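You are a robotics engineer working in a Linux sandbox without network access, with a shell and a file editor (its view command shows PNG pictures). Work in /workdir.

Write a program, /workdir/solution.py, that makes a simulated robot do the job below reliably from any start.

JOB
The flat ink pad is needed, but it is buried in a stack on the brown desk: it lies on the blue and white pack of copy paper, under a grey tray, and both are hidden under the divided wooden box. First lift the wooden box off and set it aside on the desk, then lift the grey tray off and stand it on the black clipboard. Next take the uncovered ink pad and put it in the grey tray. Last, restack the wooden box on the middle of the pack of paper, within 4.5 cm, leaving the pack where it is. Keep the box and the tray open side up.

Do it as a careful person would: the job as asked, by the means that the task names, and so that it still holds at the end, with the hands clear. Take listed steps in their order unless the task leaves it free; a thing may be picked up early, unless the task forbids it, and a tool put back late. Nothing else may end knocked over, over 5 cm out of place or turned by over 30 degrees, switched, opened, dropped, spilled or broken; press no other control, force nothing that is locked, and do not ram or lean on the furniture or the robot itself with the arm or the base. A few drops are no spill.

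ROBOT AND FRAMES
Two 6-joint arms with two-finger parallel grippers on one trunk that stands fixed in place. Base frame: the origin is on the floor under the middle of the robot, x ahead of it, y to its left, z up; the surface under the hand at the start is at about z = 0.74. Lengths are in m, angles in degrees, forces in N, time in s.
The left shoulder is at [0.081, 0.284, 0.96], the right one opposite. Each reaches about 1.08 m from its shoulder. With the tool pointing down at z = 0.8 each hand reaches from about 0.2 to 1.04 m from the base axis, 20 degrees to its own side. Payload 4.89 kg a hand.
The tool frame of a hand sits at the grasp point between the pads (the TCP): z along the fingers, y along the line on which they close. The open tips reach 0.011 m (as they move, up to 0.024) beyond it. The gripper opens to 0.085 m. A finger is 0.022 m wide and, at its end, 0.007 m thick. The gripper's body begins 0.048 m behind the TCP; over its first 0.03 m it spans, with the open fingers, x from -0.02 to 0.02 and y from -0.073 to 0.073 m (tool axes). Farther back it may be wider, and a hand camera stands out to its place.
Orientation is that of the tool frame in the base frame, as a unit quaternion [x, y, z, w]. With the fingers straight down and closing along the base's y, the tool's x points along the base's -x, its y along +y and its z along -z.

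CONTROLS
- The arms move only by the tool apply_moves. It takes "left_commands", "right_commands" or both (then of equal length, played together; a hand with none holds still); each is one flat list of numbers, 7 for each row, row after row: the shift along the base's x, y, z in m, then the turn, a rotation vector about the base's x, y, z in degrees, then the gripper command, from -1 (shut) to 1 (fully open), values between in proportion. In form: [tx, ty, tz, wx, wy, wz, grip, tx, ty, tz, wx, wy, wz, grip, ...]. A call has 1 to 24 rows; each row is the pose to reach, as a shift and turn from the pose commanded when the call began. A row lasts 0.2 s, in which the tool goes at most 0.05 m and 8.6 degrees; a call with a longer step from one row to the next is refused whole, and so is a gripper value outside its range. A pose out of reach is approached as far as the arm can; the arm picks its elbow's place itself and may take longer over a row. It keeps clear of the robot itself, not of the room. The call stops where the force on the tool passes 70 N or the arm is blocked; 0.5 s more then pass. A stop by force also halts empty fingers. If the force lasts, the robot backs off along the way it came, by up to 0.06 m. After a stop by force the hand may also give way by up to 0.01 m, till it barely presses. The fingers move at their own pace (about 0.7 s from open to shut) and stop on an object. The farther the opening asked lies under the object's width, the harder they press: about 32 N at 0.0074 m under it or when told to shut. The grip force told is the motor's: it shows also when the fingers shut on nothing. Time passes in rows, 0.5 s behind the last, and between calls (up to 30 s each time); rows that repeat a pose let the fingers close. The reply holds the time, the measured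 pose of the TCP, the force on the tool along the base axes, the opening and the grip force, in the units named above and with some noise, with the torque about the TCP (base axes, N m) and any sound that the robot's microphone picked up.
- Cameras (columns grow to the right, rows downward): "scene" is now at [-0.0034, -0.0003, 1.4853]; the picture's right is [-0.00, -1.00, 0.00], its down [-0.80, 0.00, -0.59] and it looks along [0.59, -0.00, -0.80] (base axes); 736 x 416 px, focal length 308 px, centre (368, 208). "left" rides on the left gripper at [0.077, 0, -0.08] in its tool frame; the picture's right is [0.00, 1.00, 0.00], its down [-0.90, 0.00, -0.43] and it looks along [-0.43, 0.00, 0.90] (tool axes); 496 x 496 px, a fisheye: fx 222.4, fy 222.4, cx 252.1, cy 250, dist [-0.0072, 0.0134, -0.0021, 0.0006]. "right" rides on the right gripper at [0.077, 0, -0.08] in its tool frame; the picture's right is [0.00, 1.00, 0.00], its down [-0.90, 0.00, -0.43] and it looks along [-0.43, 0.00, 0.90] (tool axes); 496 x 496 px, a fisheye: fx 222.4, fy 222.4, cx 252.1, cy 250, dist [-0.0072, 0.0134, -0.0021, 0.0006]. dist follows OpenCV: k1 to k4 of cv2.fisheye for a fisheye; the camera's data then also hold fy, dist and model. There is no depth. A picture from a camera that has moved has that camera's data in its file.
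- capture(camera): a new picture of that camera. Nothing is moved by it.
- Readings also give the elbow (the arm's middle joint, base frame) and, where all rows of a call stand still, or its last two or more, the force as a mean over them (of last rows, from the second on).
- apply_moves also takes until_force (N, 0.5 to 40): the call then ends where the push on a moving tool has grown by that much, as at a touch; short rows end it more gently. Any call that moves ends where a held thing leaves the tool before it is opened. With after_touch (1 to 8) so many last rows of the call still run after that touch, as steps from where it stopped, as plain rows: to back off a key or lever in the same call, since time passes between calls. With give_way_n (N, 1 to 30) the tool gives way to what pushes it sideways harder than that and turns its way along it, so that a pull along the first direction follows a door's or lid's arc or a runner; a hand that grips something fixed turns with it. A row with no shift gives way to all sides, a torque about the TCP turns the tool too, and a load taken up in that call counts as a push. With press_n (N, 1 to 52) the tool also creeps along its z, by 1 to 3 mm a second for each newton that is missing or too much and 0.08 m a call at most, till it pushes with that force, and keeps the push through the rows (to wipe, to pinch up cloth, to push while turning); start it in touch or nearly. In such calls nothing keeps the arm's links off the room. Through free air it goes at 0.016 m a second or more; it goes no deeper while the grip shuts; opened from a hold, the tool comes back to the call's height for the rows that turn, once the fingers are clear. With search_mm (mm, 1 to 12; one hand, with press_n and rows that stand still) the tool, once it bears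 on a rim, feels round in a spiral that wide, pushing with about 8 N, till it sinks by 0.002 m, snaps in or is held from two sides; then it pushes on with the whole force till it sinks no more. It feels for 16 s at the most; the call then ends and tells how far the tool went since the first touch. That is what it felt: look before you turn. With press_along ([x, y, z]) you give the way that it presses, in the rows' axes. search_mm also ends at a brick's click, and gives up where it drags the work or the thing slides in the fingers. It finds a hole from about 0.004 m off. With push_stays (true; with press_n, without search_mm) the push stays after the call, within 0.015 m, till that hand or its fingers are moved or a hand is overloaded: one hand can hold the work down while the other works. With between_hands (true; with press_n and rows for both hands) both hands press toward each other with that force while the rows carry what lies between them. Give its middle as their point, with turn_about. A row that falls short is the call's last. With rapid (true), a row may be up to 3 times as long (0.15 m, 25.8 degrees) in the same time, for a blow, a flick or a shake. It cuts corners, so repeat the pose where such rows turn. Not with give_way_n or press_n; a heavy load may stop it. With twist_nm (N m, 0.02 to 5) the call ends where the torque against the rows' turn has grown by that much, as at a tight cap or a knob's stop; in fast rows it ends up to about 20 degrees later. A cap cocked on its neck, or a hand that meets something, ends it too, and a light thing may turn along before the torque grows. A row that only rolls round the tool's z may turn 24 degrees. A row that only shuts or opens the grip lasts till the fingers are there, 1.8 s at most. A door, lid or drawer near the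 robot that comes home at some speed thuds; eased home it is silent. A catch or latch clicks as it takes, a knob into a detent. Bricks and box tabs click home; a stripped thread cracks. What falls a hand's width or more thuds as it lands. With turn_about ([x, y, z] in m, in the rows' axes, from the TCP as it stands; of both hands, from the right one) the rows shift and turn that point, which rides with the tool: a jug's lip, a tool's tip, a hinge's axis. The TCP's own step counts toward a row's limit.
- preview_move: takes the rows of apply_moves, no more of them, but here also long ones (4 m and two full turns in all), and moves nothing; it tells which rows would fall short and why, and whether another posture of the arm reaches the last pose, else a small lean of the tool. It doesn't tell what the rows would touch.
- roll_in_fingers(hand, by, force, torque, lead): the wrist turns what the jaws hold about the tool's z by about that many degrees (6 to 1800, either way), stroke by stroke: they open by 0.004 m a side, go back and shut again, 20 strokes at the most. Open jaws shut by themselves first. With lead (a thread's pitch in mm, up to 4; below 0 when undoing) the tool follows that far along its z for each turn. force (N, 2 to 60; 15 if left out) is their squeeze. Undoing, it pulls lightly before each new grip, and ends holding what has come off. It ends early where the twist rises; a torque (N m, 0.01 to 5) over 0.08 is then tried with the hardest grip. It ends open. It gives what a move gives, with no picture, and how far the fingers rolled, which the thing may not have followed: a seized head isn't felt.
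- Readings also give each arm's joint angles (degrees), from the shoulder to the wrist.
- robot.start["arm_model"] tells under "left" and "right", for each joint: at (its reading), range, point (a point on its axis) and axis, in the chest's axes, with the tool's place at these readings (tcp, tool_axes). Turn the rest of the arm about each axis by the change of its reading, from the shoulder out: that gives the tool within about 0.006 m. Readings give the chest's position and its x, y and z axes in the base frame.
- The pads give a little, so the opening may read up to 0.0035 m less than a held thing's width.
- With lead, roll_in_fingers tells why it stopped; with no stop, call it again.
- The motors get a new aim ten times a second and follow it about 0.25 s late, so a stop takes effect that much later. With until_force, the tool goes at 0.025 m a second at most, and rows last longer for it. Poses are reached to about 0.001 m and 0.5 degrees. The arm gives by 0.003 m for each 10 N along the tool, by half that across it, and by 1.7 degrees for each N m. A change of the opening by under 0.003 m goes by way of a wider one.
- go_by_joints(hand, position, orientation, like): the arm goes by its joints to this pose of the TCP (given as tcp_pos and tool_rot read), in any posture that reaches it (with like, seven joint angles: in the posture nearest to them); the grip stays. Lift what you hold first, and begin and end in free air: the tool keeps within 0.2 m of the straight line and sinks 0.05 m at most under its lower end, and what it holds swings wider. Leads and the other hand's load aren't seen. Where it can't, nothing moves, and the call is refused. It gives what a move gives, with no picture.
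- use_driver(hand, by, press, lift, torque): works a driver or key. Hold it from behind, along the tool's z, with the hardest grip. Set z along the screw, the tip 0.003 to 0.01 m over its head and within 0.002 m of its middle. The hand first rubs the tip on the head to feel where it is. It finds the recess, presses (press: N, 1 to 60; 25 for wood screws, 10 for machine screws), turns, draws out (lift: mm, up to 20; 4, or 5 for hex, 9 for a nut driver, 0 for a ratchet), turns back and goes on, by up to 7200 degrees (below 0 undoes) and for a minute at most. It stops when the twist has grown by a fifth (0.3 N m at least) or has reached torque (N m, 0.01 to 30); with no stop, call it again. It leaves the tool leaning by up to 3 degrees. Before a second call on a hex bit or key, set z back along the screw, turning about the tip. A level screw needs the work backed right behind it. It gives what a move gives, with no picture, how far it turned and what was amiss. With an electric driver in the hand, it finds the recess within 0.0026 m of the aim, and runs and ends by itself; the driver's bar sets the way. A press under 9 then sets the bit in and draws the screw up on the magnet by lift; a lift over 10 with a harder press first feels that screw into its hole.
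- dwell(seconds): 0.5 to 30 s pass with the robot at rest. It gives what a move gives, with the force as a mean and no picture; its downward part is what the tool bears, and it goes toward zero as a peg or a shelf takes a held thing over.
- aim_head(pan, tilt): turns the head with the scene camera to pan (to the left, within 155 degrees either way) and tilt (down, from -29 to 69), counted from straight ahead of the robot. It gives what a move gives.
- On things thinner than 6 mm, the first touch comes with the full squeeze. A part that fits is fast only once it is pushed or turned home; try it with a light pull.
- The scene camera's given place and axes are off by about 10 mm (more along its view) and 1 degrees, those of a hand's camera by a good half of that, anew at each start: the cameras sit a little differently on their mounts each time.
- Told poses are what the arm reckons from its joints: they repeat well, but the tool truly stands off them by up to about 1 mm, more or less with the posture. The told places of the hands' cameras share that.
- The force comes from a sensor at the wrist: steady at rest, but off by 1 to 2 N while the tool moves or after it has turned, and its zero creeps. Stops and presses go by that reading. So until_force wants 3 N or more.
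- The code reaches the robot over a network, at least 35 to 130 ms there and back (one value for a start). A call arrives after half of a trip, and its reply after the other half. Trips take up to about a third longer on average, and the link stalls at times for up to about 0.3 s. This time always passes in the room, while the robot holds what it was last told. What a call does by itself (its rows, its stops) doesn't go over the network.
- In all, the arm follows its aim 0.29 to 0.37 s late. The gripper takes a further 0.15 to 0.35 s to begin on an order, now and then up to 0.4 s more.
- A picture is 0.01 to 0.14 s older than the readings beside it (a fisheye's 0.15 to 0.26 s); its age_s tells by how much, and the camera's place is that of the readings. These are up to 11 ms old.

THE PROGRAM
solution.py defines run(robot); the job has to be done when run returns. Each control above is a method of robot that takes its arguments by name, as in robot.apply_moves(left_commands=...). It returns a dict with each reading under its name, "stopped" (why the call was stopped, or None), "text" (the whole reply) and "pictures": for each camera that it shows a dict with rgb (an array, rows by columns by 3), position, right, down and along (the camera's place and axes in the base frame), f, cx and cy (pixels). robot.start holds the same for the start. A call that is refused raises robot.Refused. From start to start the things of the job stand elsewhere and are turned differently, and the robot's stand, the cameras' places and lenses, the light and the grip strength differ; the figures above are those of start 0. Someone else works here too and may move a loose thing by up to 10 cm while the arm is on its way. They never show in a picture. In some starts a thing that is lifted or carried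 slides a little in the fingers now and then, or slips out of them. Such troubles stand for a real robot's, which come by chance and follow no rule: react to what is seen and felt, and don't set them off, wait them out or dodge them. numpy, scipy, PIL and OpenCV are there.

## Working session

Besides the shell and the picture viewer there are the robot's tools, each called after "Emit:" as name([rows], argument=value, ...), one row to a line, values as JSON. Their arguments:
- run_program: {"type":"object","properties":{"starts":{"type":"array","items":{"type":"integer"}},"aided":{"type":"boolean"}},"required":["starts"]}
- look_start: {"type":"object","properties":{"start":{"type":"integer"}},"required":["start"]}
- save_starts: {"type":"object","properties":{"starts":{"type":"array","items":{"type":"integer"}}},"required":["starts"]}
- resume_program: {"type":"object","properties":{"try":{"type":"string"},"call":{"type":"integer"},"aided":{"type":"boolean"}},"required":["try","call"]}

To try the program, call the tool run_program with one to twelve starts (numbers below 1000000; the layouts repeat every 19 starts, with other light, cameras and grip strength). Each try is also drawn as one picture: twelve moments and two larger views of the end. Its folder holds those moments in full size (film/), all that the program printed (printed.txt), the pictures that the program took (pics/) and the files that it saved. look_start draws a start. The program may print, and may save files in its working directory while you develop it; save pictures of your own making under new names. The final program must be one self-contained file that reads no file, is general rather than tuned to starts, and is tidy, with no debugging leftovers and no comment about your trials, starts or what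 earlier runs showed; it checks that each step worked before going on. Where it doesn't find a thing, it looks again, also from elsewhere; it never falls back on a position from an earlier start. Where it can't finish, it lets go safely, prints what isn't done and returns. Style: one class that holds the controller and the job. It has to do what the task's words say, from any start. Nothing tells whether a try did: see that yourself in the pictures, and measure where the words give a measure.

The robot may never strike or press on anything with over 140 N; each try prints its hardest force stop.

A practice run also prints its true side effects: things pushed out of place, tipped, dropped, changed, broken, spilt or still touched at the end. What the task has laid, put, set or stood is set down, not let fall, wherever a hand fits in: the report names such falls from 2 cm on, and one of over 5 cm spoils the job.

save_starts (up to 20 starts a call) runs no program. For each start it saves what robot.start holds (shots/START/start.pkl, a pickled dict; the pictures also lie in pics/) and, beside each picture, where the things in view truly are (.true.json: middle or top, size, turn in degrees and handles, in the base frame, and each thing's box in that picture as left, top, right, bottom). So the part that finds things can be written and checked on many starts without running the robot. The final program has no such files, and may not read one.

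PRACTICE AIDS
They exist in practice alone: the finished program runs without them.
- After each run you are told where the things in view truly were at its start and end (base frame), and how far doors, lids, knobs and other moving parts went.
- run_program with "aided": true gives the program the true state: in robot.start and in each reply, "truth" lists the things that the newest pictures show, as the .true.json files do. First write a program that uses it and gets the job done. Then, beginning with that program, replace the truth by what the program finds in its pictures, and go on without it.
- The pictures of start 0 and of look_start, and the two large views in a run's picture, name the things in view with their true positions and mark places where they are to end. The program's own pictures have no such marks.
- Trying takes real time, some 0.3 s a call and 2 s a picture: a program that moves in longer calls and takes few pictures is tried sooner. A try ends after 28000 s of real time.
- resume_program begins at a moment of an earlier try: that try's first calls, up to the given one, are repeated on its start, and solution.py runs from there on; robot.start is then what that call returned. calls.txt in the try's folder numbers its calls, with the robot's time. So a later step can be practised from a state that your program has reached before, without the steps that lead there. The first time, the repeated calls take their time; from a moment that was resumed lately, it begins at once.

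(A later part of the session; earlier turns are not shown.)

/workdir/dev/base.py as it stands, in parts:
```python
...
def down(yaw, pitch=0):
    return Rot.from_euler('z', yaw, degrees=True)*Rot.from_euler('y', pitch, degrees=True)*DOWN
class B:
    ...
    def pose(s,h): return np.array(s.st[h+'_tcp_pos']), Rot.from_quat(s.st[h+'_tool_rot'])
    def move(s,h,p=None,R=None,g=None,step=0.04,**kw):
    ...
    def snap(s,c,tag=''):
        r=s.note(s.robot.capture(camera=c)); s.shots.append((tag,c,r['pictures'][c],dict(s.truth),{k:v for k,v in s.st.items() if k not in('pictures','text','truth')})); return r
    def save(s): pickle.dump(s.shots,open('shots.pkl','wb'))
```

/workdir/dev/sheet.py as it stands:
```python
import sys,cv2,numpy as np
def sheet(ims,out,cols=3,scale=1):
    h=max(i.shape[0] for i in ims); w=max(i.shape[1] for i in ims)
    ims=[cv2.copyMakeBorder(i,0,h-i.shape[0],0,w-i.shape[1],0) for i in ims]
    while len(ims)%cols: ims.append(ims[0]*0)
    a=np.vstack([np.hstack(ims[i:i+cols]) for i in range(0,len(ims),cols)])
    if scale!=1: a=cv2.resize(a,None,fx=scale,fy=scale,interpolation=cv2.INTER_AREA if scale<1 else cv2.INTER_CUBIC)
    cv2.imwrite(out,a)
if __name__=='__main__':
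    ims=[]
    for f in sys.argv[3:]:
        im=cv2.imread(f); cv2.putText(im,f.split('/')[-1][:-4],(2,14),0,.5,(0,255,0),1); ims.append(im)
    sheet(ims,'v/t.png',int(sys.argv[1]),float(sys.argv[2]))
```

Emit:
resume_program(try="runs/004_start0", call=28, aided=true)

```text
start 0: the program ran to its end; ended at 51 s after 20 calls; force stops 0; side effects: ball tray is still touched; picture: runs/006_start0/film.png
truly, at the start (base frame, m): divided box middle [0.555, 0.137, 0.892], turned 0.0 degrees; brown desk middle [0.52, -0.415, 0.37], turned -90.0 degrees; ball tray middle [0.55, 0.132, 0.825], turned 0.0 degrees; clipboard middle [0.437, 0.384, 0.746], turned -176.0 degrees; ream of paper middle [0.5, 0.13, 0.766], turned 0.0 degrees; computer mouse middle [0.479, -0.278, 0.758], turned -78.0 degrees; computer power button middle [0.427, -0.385, 0.817], slid to -0.0 (shut 0.0, open 0.003); clipboard clip middle [0.336, 0.377, 0.751], turned to -0.0 degrees (shut 0.0, open 30.0)
truly, at the end (base frame, m): divided box middle [0.53, -0.107, 0.789], turned -89.0 degrees; brown desk middle [0.52, -0.415, 0.37], turned -90.0 degrees; ball tray middle [0.549, 0.131, 0.864], turned 0.0 degrees; clipboard middle [0.437, 0.384, 0.746], turned -176.0 degrees; ink pad middle [0.55, 0.13, 0.8], turned 0.0 degrees; ream of paper middle [0.5, 0.13, 0.766], turned 0.0 degrees; clipboard clip middle [0.336, 0.377, 0.751], turned to -0.0 degrees (shut 0.0, open 30.0); computer screen middle [0.442, -0.57, 0.964], turned to -0.2 degrees (shut 0.0, open 12.0); computer mouse middle [0.479, -0.278, 0.758], turned -78.0 degrees
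truly, parts that move: computer power button slides from 0 (shut) to 3 (open) mm: -0 at the start, -0 to -0 on the way, -0 at the end; clipboard clip turns from 0 (shut) to 30 (open) degrees: -0 at the start, -0 to -0 on the way, -0 at the end; computer screen turns from 0 (shut) to 12 (open) degrees: -0.2 at the start, -0.2 to -0.2 on the way, -0.2 at the end
0.0004] F [-0.3, 0.8, 0.3] M [-0.12, -0.01, 0.02] w 0.0424 0.2 None []
left t 41.6 pos [0.4707, 0.1329, 0.8391] err [ 0.      0.     -0.0001] F [-0.3, 0.3, 0.0] M [0.01, -0.06, 0.07] w 0.0029 27.7 None []
{'name': 'ball tray', 'centre': [0.549, 0.132, 0.825], 'size': [0.16, 0.22, 0.035], 'yaw': 0.0, 'tilt': 6, 'foot_top_z': [0.797, 0.854]}
left t 42.8 pos [0.4707, 0.1328, 0.8431] err [0.     0.0001 0.001 ] F [-0.2, 0.8, -1.6] M [-0.13, 0.13, 0.01] w 0.0029 27.3 None []
{'name': 'ball tray', 'centre': [0.549, 0.131, 0.829], 'size': [0.16, 0.22, 0.035], 'yaw': 0.0, 'tilt': 6, 'foot_top_z': [0.8, 0.858]}
left t 44.0 pos [0.4705, 0.133, 0.8491] err [ 0.0002 -0.0002 -0.001 ] F [-0.4, 0.5, -1.7] M [-0.08, 0.07, -0.02] w 0.0029 27.2 None []
{'name': 'ball tray', 'centre': [0.549, 0.131, 0.834], 'size': [0.16, 0.22, 0.035], 'yaw': 0.0, 'tilt': 6, 'foot_top_z': [0.805, 0.863]}
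left t 45.2 pos [0.4704, 0.1329, 0.8539] err [0.0001 0.0001 0.0002] F [-0.3, 0.5, -1.7] M [-0.08, 0.08, -0.01] w 0.0029 27.5 None []
{'name': 'ball tray', 'centre': [0.548, 0.131, 0.839], 'size': [0.16, 0.22, 0.035], 'yaw': 0.0, 'tilt': 6, 'foot_top_z': [0.81, 0.868]}
left t 46.4 pos [0.4701, 0.1329, 0.8587] err [0.0003 0.     0.0002] F [-0.2, -0.2, -1.2] M [0.04, 0.11, -0.01] w 0.0029 27.5 None []
{'name': 'ball tray', 'centre': [0.548, 0.131, 0.844], 'size': [0.16, 0.22, 0.035], 'yaw': 0.0, 'tilt': 6, 'foot_top_z': [0.815, 0.873]}
left t 47.6 pos [0.471, 0.133, 0.8639] err [-0.0009 -0.0001 -0.0002] F [-0.7, 0.8, -1.6] M [-0.12, 0.03, -0.01] w 0.0029 27.6 None []
{'name': 'ball tray', 'centre': [0.549, 0.131, 0.849], 'size': [0.16, 0.22, 0.035], 'yaw': 0.0, 'tilt': 6, 'foot_top_z': [0.82, 0.878]}
left t 48.8 pos [0.4711, 0.1328, 0.869] err [-0.0001  0.0002 -0.0001] F [-0.2, 0.2, -1.6] M [-0.04, 0.08, 0.0] w 0.0029 27.5 None []
{'name': 'ball tray', 'centre': [0.549, 0.131, 0.854], 'size': [0.16, 0.22, 0.035], 'yaw': 0.0, 'tilt': 6, 'foot_top_z': [0.825, 0.883]}
left t 50.0 pos [0.4708, 0.1326, 0.8739] err [0.0003 0.0002 0.0001] F [-0.3, 0.7, -1.8] M [-0.12, 0.08, 0.01] w 0.0029 27.0 None []
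{'name': 'ball tray', 'centre': [0.549, 0.131, 0.859], 'size': [0.16, 0.22, 0.035], 'yaw': 0.0, 'tilt': 6, 'foot_top_z': [0.83, 0.888]}
left t 51.2 pos [0.4707, 0.1329, 0.879] err [ 0.0001 -0.0003 -0.0001] F [-0.2, 0.5, -1.5] M [-0.07, 0.11, -0.01] w 0.0029 27.6 None []
{'name': 'ball tray', 'centre': [0.549, 0.131, 0.864], 'size': [0.16, 0.22, 0.035], 'yaw': 0.0, 'tilt': 6, 'foot_top_z': [0.835, 0.894]}
```

```bash
cd /workdir; cat dev/base.py > solution.py; cat >> solution.py <<'EOF'
def run(robot):
    b=B(robot); L='left'
    for k in range(3):
        b.snap(L); t=b.truth['ball tray']; print(t)
        c=np.array(t['centre'])
        T=Rot.from_euler('x',-t['tilt']*.95,degrees=True); n=T.apply([0,0,1])
        g=c+T.apply([-0.079,0,0.0175-0.003])
        b.move(L,g+n*0.08,T*down(-90),g=0)
        b.move(L,g,step=0.01,until_force=8)
        b.move(L,g=-1)
        r=b.move(L,b.pose(L)[0]+[0,0,0.04],step=0.01); print(r['text'][-300:])
        if r['left_grip_width']>0.001: break
    b.move(L,R=down(-90)); b.snap(L); print(b.truth['ball tray'])
    cb=np.array([0.437,0.384,0.744]); a=np.radians(4); u=np.array([np.cos(a),np.sin(a),0]); v=np.array([-u[1],u[0],0])
    t=cb+0.036*u-0.079*v
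    b.move(L,[t[0],t[1],b.pose(L)[0][2]],down(4)); b.snap(L); b.snap('scene'); print(b.truth['ball tray'])
    b.move(L,t+[0,0,0.032+0.02],step=0.02); b.snap(L); print(b.truth['ball tray'])
    r=b.move(L,t+[0,0,0.032-0.015],step=0.003,until_force=5); b.snap(L); print(b.truth['ball tray'])
    b.move(L,g=-0.3)
    b.move(L,t+[0,0,0.2]); b.snap(L); print(b.truth['ball tray'])
    b.move(L,[0.55,0.13,1.0],down(0),g=1); b.snap(L); b.snap('scene')
    b.move(L,[0.55,0.13,0.87],down(0,25)); b.snap(L)
    b.move(L,[0.55,0.13,0.85],down(0,0)); b.snap(L)
    b.move(L,[0.55,0.13,0.85],down(-90,0)); b.snap(L)
    b.move(L,[0.55,0.15,0.835],down(-90,-30)); b.snap(L)
    b.move(L,[0.55,0.13,0.88],down(0,0))
    b.move(L,[0.55,0.13,0.835],down(0,-35)); b.snap(L)
    for t in b.truth.values(): print(t)
    b.save()
EOF
```

```text
(no output)
```

Emit:
resume_program(try="runs/004_start0", call=28, aided=true)

```text
start 0: the program ran to its end; ended at 69 s after 31 calls; force stops 0; side effects: none; picture: runs/007_start0/film.png
truly, at the start (base frame, m): divided box middle [0.555, 0.137, 0.892], turned 0.0 degrees; brown desk middle [0.52, -0.415, 0.37], turned -90.0 degrees; ball tray middle [0.55, 0.132, 0.825], turned 0.0 degrees; clipboard middle [0.437, 0.384, 0.746], turned -176.0 degrees; ream of paper middle [0.5, 0.13, 0.766], turned 0.0 degrees; computer mouse middle [0.479, -0.278, 0.758], turned -78.0 degrees; computer power button middle [0.427, -0.385, 0.817], slid to -0.0 (shut 0.0, open 0.003); clipboard clip middle [0.336, 0.377, 0.751], turned to -0.0 degrees (shut 0.0, open 30.0)
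truly, at the end (base frame, m): divided box middle [0.53, -0.107, 0.789], turned -89.0 degrees; brown desk middle [0.52, -0.415, 0.37], turned -90.0 degrees; ball tray middle [0.473, 0.386, 0.761], turned 94.0 degrees; clipboard middle [0.437, 0.384, 0.746], turned -176.0 degrees; ink pad middle [0.55, 0.13, 0.8], turned 0.0 degrees; ream of paper middle [0.5, 0.13, 0.766], turned 0.0 degrees; clipboard clip middle [0.336, 0.377, 0.751], turned to -0.0 degrees (shut 0.0, open 30.0); computer screen middle [0.442, -0.57, 0.964], turned to -0.2 degrees (shut 0.0, open 12.0); computer mouse middle [0.479, -0.278, 0.758], turned -78.0 degrees
truly, parts that move: computer power button slides from 0 (shut) to 3 (open) mm: -0 at the start, -0 to -0 on the way, -0 at the end; clipboard clip turns from 0 (shut) to 30 (open) degrees: -0 at the start, -0 to -0 on the way, -0 at the end; computer screen turns from 0 (shut) to 12 (open) degrees: -0.2 at the start, -0.2 to -0.2 on the way, -0.2 at the end
     -0.0001] F [-0.4, 0.0, -0.3] M [0.01, -0.04, -0.02] w 0.03 0.0 None []
{'name': 'ball tray', 'centre': [0.473, 0.386, 0.761], 'size': [0.16, 0.22, 0.035], 'yaw': 94.0, 'tilt': 0, 'foot_top_z': [0.744, 0.779]}
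left t 56.4 pos [0.5501, 0.1296, 0.9999] err [-0.0001  0.0004  0.0001] F [0.0, 0.1, -0.7] M [-0.01, 0.03, -0.01] w 0.0852 0.0 None []
left t 58.1 pos [0.5501, 0.1308, 0.8702] err [-0.0001 -0.0008 -0.0002] F [1.1, 0.7, -0.3] M [-0.1, 0.16, 0.04] w 0.0852 0.1 None []
left t 59.7 pos [0.5502, 0.1303, 0.8499] err [-0.0002 -0.0003  0.0001] F [0.4, -0.2, -0.1] M [0.03, 0.05, -0.01] w 0.0852 0.0 None []
left t 62.9 pos [0.5502, 0.1298, 0.85] err [-0.0002  0.0002  0.    ] F [1.3, 5.2, 0.5] M [-0.75, 0.16, 0.08] w 0.0852 0.0 None []
left t 64.5 pos [0.5504, 0.1504, 0.8348] err [-0.0004 -0.0004  0.0002] F [0.8, 4.9, 2.0] M [-0.48, 0.04, 0.01] w 0.0852 0.1 None []
left t 67.7 pos [0.5492, 0.1292, 0.8804] err [ 0.0008  0.0008 -0.0004] F [-0.1, 0.2, -0.4] M [-0.01, -0.01, -0.03] w 0.0852 0.1 None []
left t 69.4 pos [0.551, 0.1299, 0.8345] err [-0.001   0.0001  0.0005] F [-1.2, 0.2, 0.6] M [0.0, -0.09, -0.06] w 0.0852 0.0 None []
{'name': 'divided box', 'centre': [0.53, -0.107, 0.789], 'size': [0.2, 0.36, 0.098], 'yaw': -89.0, 'tilt': 0, 'foot_top_z': [0.74, 0.838]}
{'name': 'brown desk', 'centre': [0.52, -0.415, 0.37], 'size': [1.83, 0.47, 0.74], 'yaw': -90.0, 'tilt': 0, 'foot_top_z': [0.0, 0.74]}
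{'name': 'ball tray', 'centre': [0.473, 0.386, 0.761], 'size': [0.16, 0.22, 0.035], 'yaw': 94.0, 'tilt': 0, 'foot_top_z': [0.744, 0.779]}
{'name': 'clipboard', 'centre': [0.437, 0.384, 0.746], 'size': [0.26, 0.17, 0.013], 'yaw': -176.0, 'tilt': 0, 'foot_top_z': [0.74, 0.752]}
{'name': 'ream of paper', 'centre': [0.5, 0.13, 0.766], 'size': [0.3, 0.212, 0.052], 'yaw': 0.0, 'tilt': 0, 'foot_top_z': [0.74, 0.792]}
{'name': 'clipboard clip', 'centre': [0.336, 0.377, 0.751], 'moves': 'turns', 'axis': [0.07, -1.0, 0.0], 'pivot': [0.321, 0.376, 0.749], 'now': -0.0, 'shut_open': [0.0, 30.0]}
{'name': 'computer screen', 'centre': [0.442, -0.57, 0.964], 'handles': [[0.453, -0.567, 1.127]], 'moves': 'turns', 'axis': [0.23, -0.97, 0.0], 'pivot': [0.399, -0.58, 0.974], 'now': -0.2, 'shut_open': [0.0, 12.0]}
{'name': 'computer mouse', 'centre': [0.479, -0.278, 0.758], 'size': [0.06, 0.108, 0.037], 'yaw': -78.0, 'tilt': 0, 'foot_top_z': [0.74, 0.777]}
{'name': 'ink pad', 'centre': [0.55, 0.13, 0.8], 'size': [0.11, 0.144, 0.016], 'yaw': 0.0, 'tilt': 0, 'foot_top_z': [0.792, 0.808]}
```

```bash
cd /workdir; cut -c1-230 runs/007_start0/printed.txt | head -42; python3 dev/sheet.py 3 1 $(ls runs/007_start0/pics/*left.png | tail -9)
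```

```text
{'name': 'ball tray', 'centre': [0.55, 0.132, 0.825], 'size': [0.16, 0.22, 0.035], 'yaw': 0.0, 'tilt': 6, 'foot_top_z': [0.797, 0.854]}
left t 35.4 pos [0.4709, 0.1421, 0.9193] err [ 0.0001 -0.0007 -0.0003] F [0.2, 0.2, 0.1] M [0.0, 0.01, -0.05] w 0.0424 0.1 None []
left t 39.4 pos [0.4705, 0.1327, 0.8395] err [ 0.0005  0.0007 -0.0001] F [0.3, 0.1, -0.1] M [-0.02, 0.04, 0.03] w 0.0424 0.1 None []
left t 41.1 pos [0.4705, 0.1337, 0.8397] err [ 0.     -0.001  -0.0002] F [-0.3, 0.0, -0.5] M [-0.01, -0.02, 0.02] w 0.0029 27.1 None []
left t 42.8 pos [0.4704, 0.1331, 0.8798] err [ 0.0001  0.0006 -0.0001] F [-0.5, 0.8, -2.0] M [-0.13, 0.04, 0.02] w 0.0029 27.9 None []
int angles: [-23.4, -25.1, 0.0, 84.9, 59.8, 89.9, -23.4]
right_elbow: [-0.103, -0.3421, 1.345]
left joints allow a turn about the tool's z of: [100.0, -240.0]
chest position: [0.0002, -0.0001, 0.9602]
chest axes: [[1.0, 0.0, -0.0001], [0.0, 1.0, 0.0], [0.0001, 0.0, 1.0]]
head pan, tilt: [-0.2, 53.6]
left t 43.7 pos [0.471, 0.1334, 0.8797] err [-0.0006 -0.0003  0.0001] F [-0.5, 0.4, -1.9] M [-0.04, 0.05, 0.0] w 0.0029 27.5 None []
{'name': 'ball tray', 'centre': [0.549, 0.134, 0.865], 'size': [0.16, 0.22, 0.035], 'yaw': 0.0, 'tilt': 0, 'foot_top_z': [0.847, 0.883]}
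left t 46.9 pos [0.4784, 0.3075, 0.8793] err [0.     0.0002 0.0004] F [-1.2, -5.0, -2.6] M [0.63, -0.13, -0.07] w 0.0029 27.8 None []
{'name': 'ball tray', 'centre': [0.473, 0.386, 0.864], 'size': [0.16, 0.22, 0.035], 'yaw': 94.0, 'tilt': 1, 'foot_top_z': [0.845, 0.883]}
left t 48.8 pos [0.4784, 0.3076, 0.7961] err [ 0.      0.0001 -0.0001] F [-1.6, -4.8, -2.9] M [0.59, -0.19, -0.06] w 0.0029 27.3 None []
{'name': 'ball tray', 'centre': [0.473, 0.386, 0.781], 'size': [0.16, 0.22, 0.035], 'yaw': 94.0, 'tilt': 1, 'foot_top_z': [0.762, 0.8]}
left t 51.3 pos [0.4788, 0.3075, 0.7757] err [-0.0004  0.0002 -0.0147] F [-0.3, -0.3, 0.8] M [0.03, -0.26, -0.02] w 0.0029 27.6 stopped in row 9 (left hand): the force on the tool changed by as much as was asked; the commanded pos
{'name': 'ball tray', 'centre': [0.473, 0.386, 0.762], 'size': [0.16, 0.22, 0.035], 'yaw': 94.0, 'tilt': 0, 'foot_top_z': [0.744, 0.779]}
left t 52.7 pos [0.4788, 0.3075, 0.7756] err [0.     0.     0.0001] F [-0.1, -0.3, 0.0] M [0.06, -0.02, 0.0] w 0.03 0.0 None []
left t 54.4 pos [0.4772, 0.3077, 0.9441] err [ 0.0012  0.     -0.0001] F [-0.4, 0.0, -0.3] M [0.01, -0.04, -0.02] w 0.03 0.0 None []
{'name': 'ball tray', 'centre': [0.473, 0.386, 0.761], 'size': [0.16, 0.22, 0.035], 'yaw': 94.0, 'tilt': 0, 'foot_top_z': [0.744, 0.779]}
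left t 56.4 pos [0.5501, 0.1296, 0.9999] err [-0.0001  0.0004  0.0001] F [0.0, 0.1, -0.7] M [-0.01, 0.03, -0.01] w 0.0852 0.0 None []
left t 58.1 pos [0.5501, 0.1308, 0.8702] err [-0.0001 -0.0008 -0.0002] F [1.1, 0.7, -0.3] M [-0.1, 0.16, 0.04] w 0.0852 0.1 None []
left t 59.7 pos [0.5502, 0.1303, 0.8499] err [-0.0002 -0.0003  0.0001] F [0.4, -0.2, -0.1] M [0.03, 0.05, -0.01] w 0.0852 0.0 None []
left t 62.9 pos [0.5502, 0.1298, 0.85] err [-0.0002  0.0002  0.    ] F [1.3, 5.2, 0.5] M [-0.75, 0.16, 0.08] w 0.0852 0.0 None []
left t 64.5 pos [0.5504, 0.1504, 0.8348] err [-0.0004 -0.0004  0.0002] F [0.8, 4.9, 2.0] M [-0.48, 0.04, 0.01] w 0.0852 0.1 None []
left t 67.7 pos [0.5492, 0.1292, 0.8804] err [ 0.0008  0.0008 -0.0004] F [-0.1, 0.2, -0.4] M [-0.01, -0.01, -0.03] w 0.0852 0.1 None []
left t 69.4 pos [0.551, 0.1299, 0.8345] err [-0.001   0.0001  0.0005] F [-1.2, 0.2, 0.6] M [0.0, -0.09, -0.06] w 0.0852 0.0 None []
{'name': 'divided box', 'centre': [0.53, -0.107, 0.789], 'size': [0.2, 0.36, 0.098], 'yaw': -89.0, 'tilt': 0, 'foot_top_z': [0.74, 0.838]}
{'name': 'brown desk', 'centre': [0.52, -0.415, 0.37], 'size': [1.83, 0.47, 0.74], 'yaw': -90.0, 'tilt': 0, 'foot_top_z': [0.0, 0.74]}
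{'name': 'ball tray', 'centre': [0.473, 0.386, 0.761], 'size': [0.16, 0.22, 0.035], 'yaw': 94.0, 'tilt': 0, 'foot_top_z': [0.744, 0.779]}
{'name': 'clipboard', 'centre': [0.437, 0.384, 0.746], 'size': [0.26, 0.17, 0.013], 'yaw': -176.0, 'tilt': 0, 'foot_top_z': [0.74, 0.752]}
{'name': 'ream of paper', 'centre': [0.5, 0.13, 0.766], 'size': [0.3, 0.212, 0.052], 'yaw': 0.0, 'tilt': 0, 'foot_top_z': [0.74, 0.792]}
{'name': 'clipboard clip', 'centre': [0.336, 0.377, 0.751], 'moves': 'turns', 'axis': [0.07, -1.0, 0.0], 'pivot': [0.321, 0.376, 0.749], 'now': -0.0, 'shut_open': [0.0, 30.0]}
{'name': 'computer screen', 'centre': [0.442, -0.57, 0.964], 'handles': [[0.453, -0.567, 1.127]], 'moves': 'turns', 'axis': [0.23, -0.97, 0.0], 'pivot': [0.399, -0.58, 0.974], 'now': -0.2, 'shut_open': [0.0, 12.0]}
{'name': 'computer mouse', 'centre': [0.479, -0.278, 0.758], 'size': [0.06, 0.108, 0.037], 'yaw': -78.0, 'tilt': 0, 'foot_top_z': [0.74, 0.777]}
{'name': 'ink pad', 'centre': [0.55, 0.13, 0.8], 'size': [0.11, 0.144, 0.016], 'yaw': 0.0, 'tilt': 0, 'foot_top_z': [0.792, 0.808]}
```

View /workdir/v/t.png

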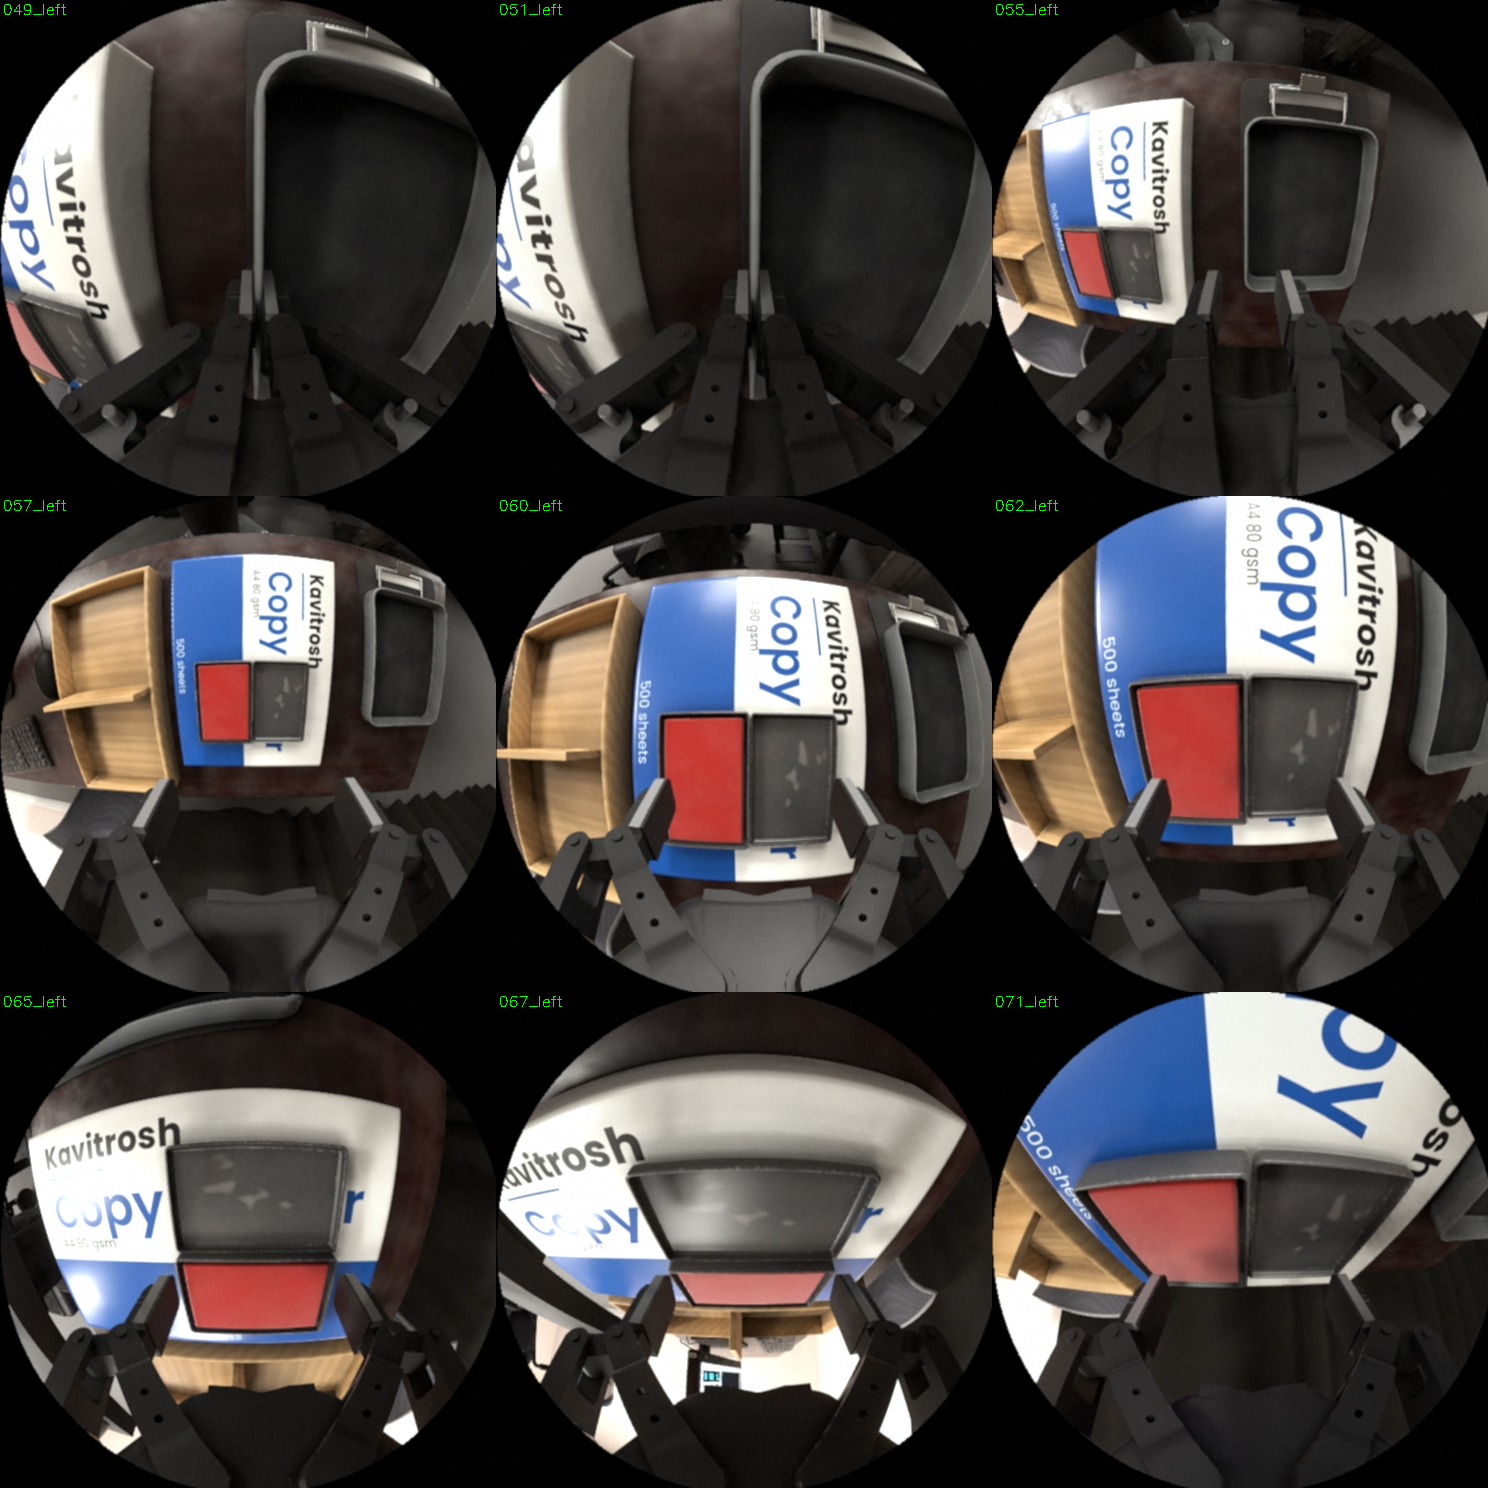

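```bash
cd /workdir; tail -14 runs/007_start0/calls.txt | tr '\n' ';'; cat dev/base.py > solution.py; cat >> solution.py <<'EOF'
def run(robot):
    b=B(robot); L='left'
    b.move(L,[0.55,0.165,0.85],down(0),g=-1)
    for x,y in [(0.55,0.168),(0.45,0.168)]:
        b.move(L,[x,y,0.85]); b.move(L,[x,y,0.835]); b.move(L,[x,y,0.81],step=0.002,until_force=4); b.move(L,[x,y,0.85])
    y=0.13-0.072+0.035+0.001
    b.move(L,[0.55,y,0.85],g=1); b.snap(L); b.move(L,[0.55,y,0.83]); b.snap(L)
    b.move(L,[0.55,y,0.795],step=0.002,until_force=4); b.snap(L)
    b.move(L,b.pose(L)[0]+[0,0,0.006])
    b.move(L,g=-1); b.snap(L); print(b.truth['ink pad'])
    b.move(L,b.pose(L)[0]+[0,0,0.03],step=0.005); b.snap(L); print(b.truth['ink pad'])
    b.move(L,[0.473-0.036,0.384,0.85],down(-86)); b.snap(L); print(b.truth['ink pad'])
    b.move(L,[0.473-0.036,0.384,0.79],step=0.01)
    b.move(L,[0.473-0.036,0.384,0.75],step=0.003,until_force=4); b.snap(L); print(b.truth['ink pad'])
    b.move(L,g=1)
    b.move(L,[0.473-0.036,0.384,0.95]); b.snap(L); print(b.truth['ink pad'])
    for pan,tilt in [(90,30),(-90,30),(60,50)]:
        robot.aim_head(pan=pan,tilt=tilt); b.snap('scene')
    b.save()
EOF
```

```text
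46 56.4 s apply_moves;47 56.5 s capture;48 56.5 s capture;49 58.1 s apply_moves;50 58.1 s capture;51 59.7 s apply_moves;52 59.8 s capture;53 62.9 s apply_moves;54 63.0 s capture;55 64.5 s apply_moves;56 64.5 s capture;57 67.7 s apply_moves;58 69.4 s apply_moves;59 69.5 s capture;
```

Emit:
resume_program(try="runs/007_start0", call=52, aided=true)

```text
start 0: the program crashed; ended at 80 s after 18 calls; force stops 0; side effects: ball tray is still touched; picture: runs/008_start0/film.png
truly, at the start (base frame, m): divided box middle [0.555, 0.137, 0.892], turned 0.0 degrees; brown desk middle [0.52, -0.415, 0.37], turned -90.0 degrees; ball tray middle [0.55, 0.132, 0.825], turned 0.0 degrees; clipboard middle [0.437, 0.384, 0.746], turned -176.0 degrees; ream of paper middle [0.5, 0.13, 0.766], turned 0.0 degrees; computer mouse middle [0.479, -0.278, 0.758], turned -78.0 degrees; computer power button middle [0.427, -0.385, 0.817], slid to -0.0 (shut 0.0, open 0.003); clipboard clip middle [0.336, 0.377, 0.751], turned to -0.0 degrees (shut 0.0, open 30.0)
truly, at the end (base frame, m): divided box middle [0.53, -0.107, 0.789], turned -89.0 degrees; brown desk middle [0.52, -0.415, 0.37], turned -90.0 degrees; ball tray middle [0.525, 0.128, 0.825], turned 15.0 degrees; clipboard middle [0.434, 0.389, 0.746], turned -174.0 degrees; ream of paper middle [0.5, 0.13, 0.766], turned 0.0 degrees; clipboard clip middle [0.334, 0.378, 0.751], turned to -0.0 degrees (shut 0.0, open 30.0); computer screen middle [0.442, -0.57, 0.964], turned to -0.2 degrees (shut 0.0, open 12.0); computer mouse middle [0.479, -0.278, 0.758], turned -78.0 degrees
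truly, parts that move: computer power button slides from 0 (shut) to 3 (open) mm: -0 at the start, -0 to -0 on the way, -0 at the end; clipboard clip turns from 0 (shut) to 30 (open) degrees: -0 at the start, -0 to -0 on the way, -0 at the end; computer screen turns from 0 (shut) to 12 (open) degrees: -0.2 at the start, -0.2 to -0.2 on the way, -0.2 at the end
0.06, 0.0] w 0.0 25.5 None []
left t 64.5 pos [0.5501, 0.1683, 0.8352] err [-0.0001 -0.0003 -0.0002] F [-0.4, -0.1, -0.2] M [0.01, -0.09, 0.0] w 0.0 25.8 None []
left t 65.8 pos [0.5502, 0.1684, 0.8336] err [-0.0002 -0.0004 -0.0236] F [0.7, -0.3, 0.4] M [0.07, 0.05, -0.01] w 0.0 25.3 stopped in row 3 (left hand): the force on the tool changed by as much as was asked; the commanded pose now lies on the row's line, as far along as the tool got []
left t 66.7 pos [0.5499, 0.1673, 0.8497] err [0.0001 0.0007 0.0003] F [0.3, -0.9, -0.6] M [0.13, 0.08, -0.03] w 0.0 25.9 None []
left t 68.0 pos [0.45, 0.1684, 0.8504] err [ 0.     -0.0004 -0.0004] F [0.9, -0.7, -1.1] M [0.13, 0.08, -0.04] w 0.0 25.6 None []
left t 68.9 pos [0.4498, 0.1681, 0.8347] err [ 0.0002 -0.0001  0.0003] F [0.4, -0.8, -0.2] M [0.11, 0.04, 0.01] w 0.0 25.1 None []
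left t 70.5 pos [0.4496, 0.1682, 0.8308] err [ 0.0004 -0.0002 -0.0208] F [0.5, -0.1, 0.4] M [0.02, 0.04, 0.0] w 0.0 25.5 stopped in row 5 (left hand): the force on the tool changed by as much as was asked; the commanded pose now lies on the row's line, as far along as the tool got []
left t 71.4 pos [0.4508, 0.1679, 0.8495] err [-0.0008  0.0001  0.0005] F [-0.6, 0.0, -0.8] M [0.0, -0.06, -0.03] w 0.0 25.9 None []
left t 72.9 pos [0.5497, 0.0933, 0.8503] err [ 0.0003  0.0007 -0.0003] F [-0.7, 0.9, -0.9] M [-0.06, -0.06, -0.01] w 0.0852 0.0 None []
left t 73.9 pos [0.5496, 0.0944, 0.8301] err [ 0.0004 -0.0004 -0.0001] F [-0.3, 0.0, 0.0] M [-0.01, 0.0, 0.0] w 0.0852 0.1 None []
left t 75.6 pos [0.5503, 0.0942, 0.8241] err [-0.0003 -0.0002 -0.0291] F [0.3, 0.1, 0.2] M [-0.02, -0.02, 0.0] w 0.0852 0.2 stopped in row 5 (left hand): the force on the tool changed by as much as was asked; the commanded pose now lies on the row's line, as far along as the tool got []
left t 76.6 pos [0.5504, 0.0944, 0.8301] err [-0.0001 -0.0002  0.    ] F [0.7, 0.4, -1.1] M [-0.08, 0.1, -0.03] w 0.0852 0.1 None []
left t 79.5 pos [0.5516, 0.0942, 0.8369] err [-0.0012  0.0002 -0.0068] F [-0.9, 1.8, 14.1] M [-0.05, 0.04, -0.01] w 0.0 21.9 None []
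Traceback (most recent call last):
  File "solution.py", line 38, in run
    b.move(L,g=-1); b.snap(L); print(b.truth['ink pad'])
                                     ~~~~~~~^^^^^^^^^^^
KeyError: 'ink pad'
```

```bash
cd /workdir; python3 - <<'EOF'
s=open('solution.py').read()
s=s.replace("""    b.move(L,[0.55,0.165,0.85],down(0),g=-1)
""","""    for k in range(4):
        b.move(L,[0.55,0.2,0.95],g=0); b.snap(L); t=b.truth['ball tray']; print(t)
        c=np.array(t['centre'])
        if c[1]>0.36: break
        T=Rot.from_euler('x',-t['tilt']*.95,degrees=True)*Rot.from_euler('z',t['yaw'],degrees=True); n=T.apply([0,0,1])
        g=c+T.apply([-0.079,0,0.0175-0.003])
        b.move(L,g+n*0.08,T*down(-90),g=0)
        b.move(L,g,step=0.01,until_force=8)
        b.move(L,g=-1)
        r=b.move(L,b.pose(L)[0]+[0,0,0.04],step=0.01)
        cb=np.array([0.437,0.384,0.744]); a=np.radians(4); u=np.array([np.cos(a),np.sin(a),0]); v=np.array([-u[1],u[0],0])
        t=cb+0.04*u-0.079*v
        r=b.move(L,[t[0],t[1],0.88],down(4))
        if r['left_grip_width']<0.001: continue
        b.move(L,t+[0,0,0.032+0.02],step=0.02)
        r=b.move(L,t+[0,0,0.032-0.015],step=0.003,until_force=5)
        b.move(L,g=-0.3)
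        b.move(L,t+[0,0,0.2])
    print('#####')
    b.move(L,[0.55,0.165,0.85],down(0),g=-1)
""")
open('solution.py','w').write(s)
EOF
```

```text
(no output)
```

Emit:
resume_program(try="runs/004_start0", call=28, aided=true)

```text
start 0: the program ran to its end; ended at 112 s after 54 calls; force stops 0; side effects: none; picture: runs/009_start0/film.png
truly, at the start (base frame, m): divided box middle [0.555, 0.137, 0.892], turned 0.0 degrees; brown desk middle [0.52, -0.415, 0.37], turned -90.0 degrees; ball tray middle [0.55, 0.132, 0.825], turned 0.0 degrees; clipboard middle [0.437, 0.384, 0.746], turned -176.0 degrees; ream of paper middle [0.5, 0.13, 0.766], turned 0.0 degrees; computer mouse middle [0.479, -0.278, 0.758], turned -78.0 degrees; computer power button middle [0.427, -0.385, 0.817], slid to -0.0 (shut 0.0, open 0.003); clipboard clip middle [0.336, 0.377, 0.751], turned to -0.0 degrees (shut 0.0, open 30.0)
truly, at the end (base frame, m): divided box middle [0.53, -0.107, 0.789], turned -89.0 degrees; brown desk middle [0.52, -0.415, 0.37], turned -90.0 degrees; ball tray middle [0.476, 0.386, 0.761], turned 94.0 degrees; clipboard middle [0.437, 0.384, 0.746], turned -176.0 degrees; ink pad middle [0.473, 0.386, 0.757], turned -86.0 degrees; ream of paper middle [0.5, 0.13, 0.766], turned 0.0 degrees; clipboard clip middle [0.336, 0.377, 0.751], turned to -0.0 degrees (shut 0.0, open 30.0); computer screen middle [0.442, -0.57, 0.964], turned to -0.2 degrees (shut 0.0, open 12.0)
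truly, parts that move: computer power button slides from 0 (shut) to 3 (open) mm: -0 at the start, -0 to -0 on the way, -0 at the end; clipboard clip turns from 0 (shut) to 30 (open) degrees: -0 at the start, -0 to -0 on the way, -0 at the end; computer screen turns from 0 (shut) to 12 (open) degrees: -0.2 at the start, -0.2 to -0.2 on the way, -0.2 at the end
M [0.03, -0.12, -0.03] w 0.0 23.4 None []
left t 83.0 pos [0.5505, 0.0936, 0.8491] err [-0.0005  0.0004  0.0009] F [-0.3, -0.1, -0.6] M [0.03, -0.04, 0.0] w 0.0852 0.1 None []
left t 84.0 pos [0.5493, 0.0941, 0.8307] err [ 0.0007 -0.0001 -0.0007] F [-0.2, 0.2, 0.0] M [-0.01, -0.02, 0.0] w 0.0852 0.0 None []
left t 87.6 pos [0.5505, 0.0938, 0.807] err [-0.0005  0.0002 -0.012 ] F [-0.5, -1.1, 1.3] M [0.16, -0.06, 0.02] w 0.0852 0.0 stopped in row 15 (left hand): the force on the tool changed by as much as was asked; the commanded pose now lies on the row's line, as far along as the tool got []
left t 88.6 pos [0.5501, 0.094, 0.813] err [ 0.0004 -0.0002  0.    ] F [0.1, 0.0, -0.3] M [0.01, 0.03, -0.01] w 0.0852 0.0 None []
left t 90.7 pos [0.5504, 0.0938, 0.8165] err [-0.0003  0.0002 -0.0035] F [-1.2, 0.6, 9.2] M [0.2, 0.12, 0.08] w 0.0724 31.6 None []
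{'name': 'ink pad', 'centre': [0.55, 0.13, 0.8], 'size': [0.11, 0.144, 0.016], 'yaw': 0.0, 'tilt': 0, 'foot_top_z': [0.792, 0.808]}
left t 92.9 pos [0.55, 0.0937, 0.843] err [0.0004 0.0001 0.0035] F [-0.2, 0.2, -1.0] M [-0.03, -0.05, -0.02] w 0.0724 31.4 None []
{'name': 'ink pad', 'centre': [0.549, 0.13, 0.826], 'size': [0.11, 0.144, 0.016], 'yaw': 0.0, 'tilt': 1, 'foot_top_z': [0.817, 0.835]}
left t 95.9 pos [0.4367, 0.3845, 0.8501] err [ 0.0003 -0.0005 -0.0001] F [0.5, 4.7, 0.4] M [-0.66, 0.03, 0.08] w 0.0724 31.5 None []
{'name': 'ink pad', 'centre': [0.472, 0.387, 0.833], 'size': [0.11, 0.144, 0.016], 'yaw': -86.0, 'tilt': 0, 'foot_top_z': [0.825, 0.842]}
left t 98.1 pos [0.4374, 0.3838, 0.7896] err [-0.0004  0.0002  0.0004] F [0.9, 5.1, 0.6] M [-0.73, 0.09, 0.09] w 0.0724 31.9 None []
left t 100.2 pos [0.4375, 0.3836, 0.7736] err [-0.0005  0.0004 -0.0236] F [0.0, 0.1, 1.1] M [-0.1, -0.11, -0.01] w 0.0724 31.4 stopped in row 8 (left hand): the force on the tool changed by as much as was asked; the commanded pose now lies on the row's line, as far along as the tool got []
{'name': 'ink pad', 'centre': [0.473, 0.386, 0.757], 'size': [0.11, 0.144, 0.016], 'yaw': -86.0, 'tilt': 0, 'foot_top_z': [0.749, 0.765]}
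left t 101.8 pos [0.4374, 0.3836, 0.7736] err [0.0001 0.     0.    ] F [-0.7, 0.1, 0.3] M [-0.03, -0.12, -0.02] w 0.0852 0.2 None []
left t 103.6 pos [0.4364, 0.3847, 0.9505] err [ 0.0006 -0.0007 -0.0005] F [-0.8, -0.1, -0.2] M [0.0, -0.11, -0.04] w 0.0852 0.2 None []
{'name': 'ink pad', 'centre': [0.473, 0.386, 0.757], 'size': [0.11, 0.144, 0.016], 'yaw': -86.0, 'tilt': 0, 'foot_top_z': [0.749, 0.765]}
```

```bash
cd /workdir; sed -n '/#####/,$p' runs/009_start0/printed.txt | cut -c1-170 | head -42; grep -c "left the tool" runs/009_start0/printed.txt; python3 dev/sheet.py 3 0.7 $(ls runs/009_start0/pics/*left.png | tail -6) $(ls runs/009_start0/pics/*scene.png | tail -3)
```

```text
#####
left t 69.8 pos [0.5497, 0.1653, 0.8507] err [ 0.0003 -0.0003 -0.0007] F [-0.1, 0.8, 0.4] M [-0.14, -0.03, -0.02] w 0.0 22.8 None []
left t 70.7 pos [0.5496, 0.1681, 0.8495] err [ 0.0004 -0.0001  0.0005] F [0.6, 0.7, 0.1] M [-0.11, 0.06, 0.0] w 0.0 23.1 None []
left t 71.7 pos [0.5504, 0.1681, 0.8349] err [-0.0004 -0.0001  0.0001] F [-0.3, 0.5, 0.4] M [-0.09, -0.08, 0.01] w 0.0 22.8 None []
left t 74.3 pos [0.5502, 0.168, 0.8202] err [-0.0002  0.     -0.0102] F [0.4, -0.1, 1.3] M [0.03, 0.07, 0.01] w 0.0 22.2 stopped in row 10 (left hand): the force on the t
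left t 75.2 pos [0.5497, 0.1678, 0.8494] err [0.0003 0.0002 0.0006] F [0.1, 0.1, -0.6] M [-0.01, 0.02, -0.04] w 0.0 22.9 None []
left t 76.5 pos [0.4504, 0.1682, 0.8499] err [-0.0004 -0.0002  0.0001] F [1.0, 0.3, -0.7] M [-0.04, 0.17, -0.03] w 0.0 22.8 None []
left t 77.4 pos [0.4496, 0.168, 0.8358] err [ 0.0004  0.     -0.0008] F [0.5, -0.4, -0.2] M [0.04, 0.06, -0.01] w 0.0 23.3 None []
left t 80.4 pos [0.4501, 0.1679, 0.8159] err [-0.0001  0.0001 -0.0059] F [-0.9, -0.4, 0.7] M [0.03, -0.11, 0.0] w 0.0 22.6 stopped in row 12 (left hand): the force on the
left t 81.3 pos [0.4498, 0.1679, 0.8505] err [ 0.0002  0.0001 -0.0005] F [-0.9, 0.0, -0.1] M [0.03, -0.12, -0.03] w 0.0 23.4 None []
left t 83.0 pos [0.5505, 0.0936, 0.8491] err [-0.0005  0.0004  0.0009] F [-0.3, -0.1, -0.6] M [0.03, -0.04, 0.0] w 0.0852 0.1 None []
left t 84.0 pos [0.5493, 0.0941, 0.8307] err [ 0.0007 -0.0001 -0.0007] F [-0.2, 0.2, 0.0] M [-0.01, -0.02, 0.0] w 0.0852 0.0 None []
left t 87.6 pos [0.5505, 0.0938, 0.807] err [-0.0005  0.0002 -0.012 ] F [-0.5, -1.1, 1.3] M [0.16, -0.06, 0.02] w 0.0852 0.0 stopped in row 15 (left hand): the force on t
left t 88.6 pos [0.5501, 0.094, 0.813] err [ 0.0004 -0.0002  0.    ] F [0.1, 0.0, -0.3] M [0.01, 0.03, -0.01] w 0.0852 0.0 None []
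left t 90.7 pos [0.5504, 0.0938, 0.8165] err [-0.0003  0.0002 -0.0035] F [-1.2, 0.6, 9.2] M [0.2, 0.12, 0.08] w 0.0724 31.6 None []
{'name': 'ink pad', 'centre': [0.55, 0.13, 0.8], 'size': [0.11, 0.144, 0.016], 'yaw': 0.0, 'tilt': 0, 'foot_top_z': [0.792, 0.808]}
left t 92.9 pos [0.55, 0.0937, 0.843] err [0.0004 0.0001 0.0035] F [-0.2, 0.2, -1.0] M [-0.03, -0.05, -0.02] w 0.0724 31.4 None []
{'name': 'ink pad', 'centre': [0.549, 0.13, 0.826], 'size': [0.11, 0.144, 0.016], 'yaw': 0.0, 'tilt': 1, 'foot_top_z': [0.817, 0.835]}
left t 95.9 pos [0.4367, 0.3845, 0.8501] err [ 0.0003 -0.0005 -0.0001] F [0.5, 4.7, 0.4] M [-0.66, 0.03, 0.08] w 0.0724 31.5 None []
{'name': 'ink pad', 'centre': [0.472, 0.387, 0.833], 'size': [0.11, 0.144, 0.016], 'yaw': -86.0, 'tilt': 0, 'foot_top_z': [0.825, 0.842]}
left t 98.1 pos [0.4374, 0.3838, 0.7896] err [-0.0004  0.0002  0.0004] F [0.9, 5.1, 0.6] M [-0.73, 0.09, 0.09] w 0.0724 31.9 None []
left t 100.2 pos [0.4375, 0.3836, 0.7736] err [-0.0005  0.0004 -0.0236] F [0.0, 0.1, 1.1] M [-0.1, -0.11, -0.01] w 0.0724 31.4 stopped in row 8 (left hand): the force on 
{'name': 'ink pad', 'centre': [0.473, 0.386, 0.757], 'size': [0.11, 0.144, 0.016], 'yaw': -86.0, 'tilt': 0, 'foot_top_z': [0.749, 0.765]}
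left t 101.8 pos [0.4374, 0.3836, 0.7736] err [0.0001 0.     0.    ] F [-0.7, 0.1, 0.3] M [-0.03, -0.12, -0.02] w 0.0852 0.2 None []
left t 103.6 pos [0.4364, 0.3847, 0.9505] err [ 0.0006 -0.0007 -0.0005] F [-0.8, -0.1, -0.2] M [0.0, -0.11, -0.04] w 0.0852 0.2 None []
{'name': 'ink pad', 'centre': [0.473, 0.386, 0.757], 'size': [0.11, 0.144, 0.016], 'yaw': -86.0, 'tilt': 0, 'foot_top_z': [0.749, 0.765]}
1
```

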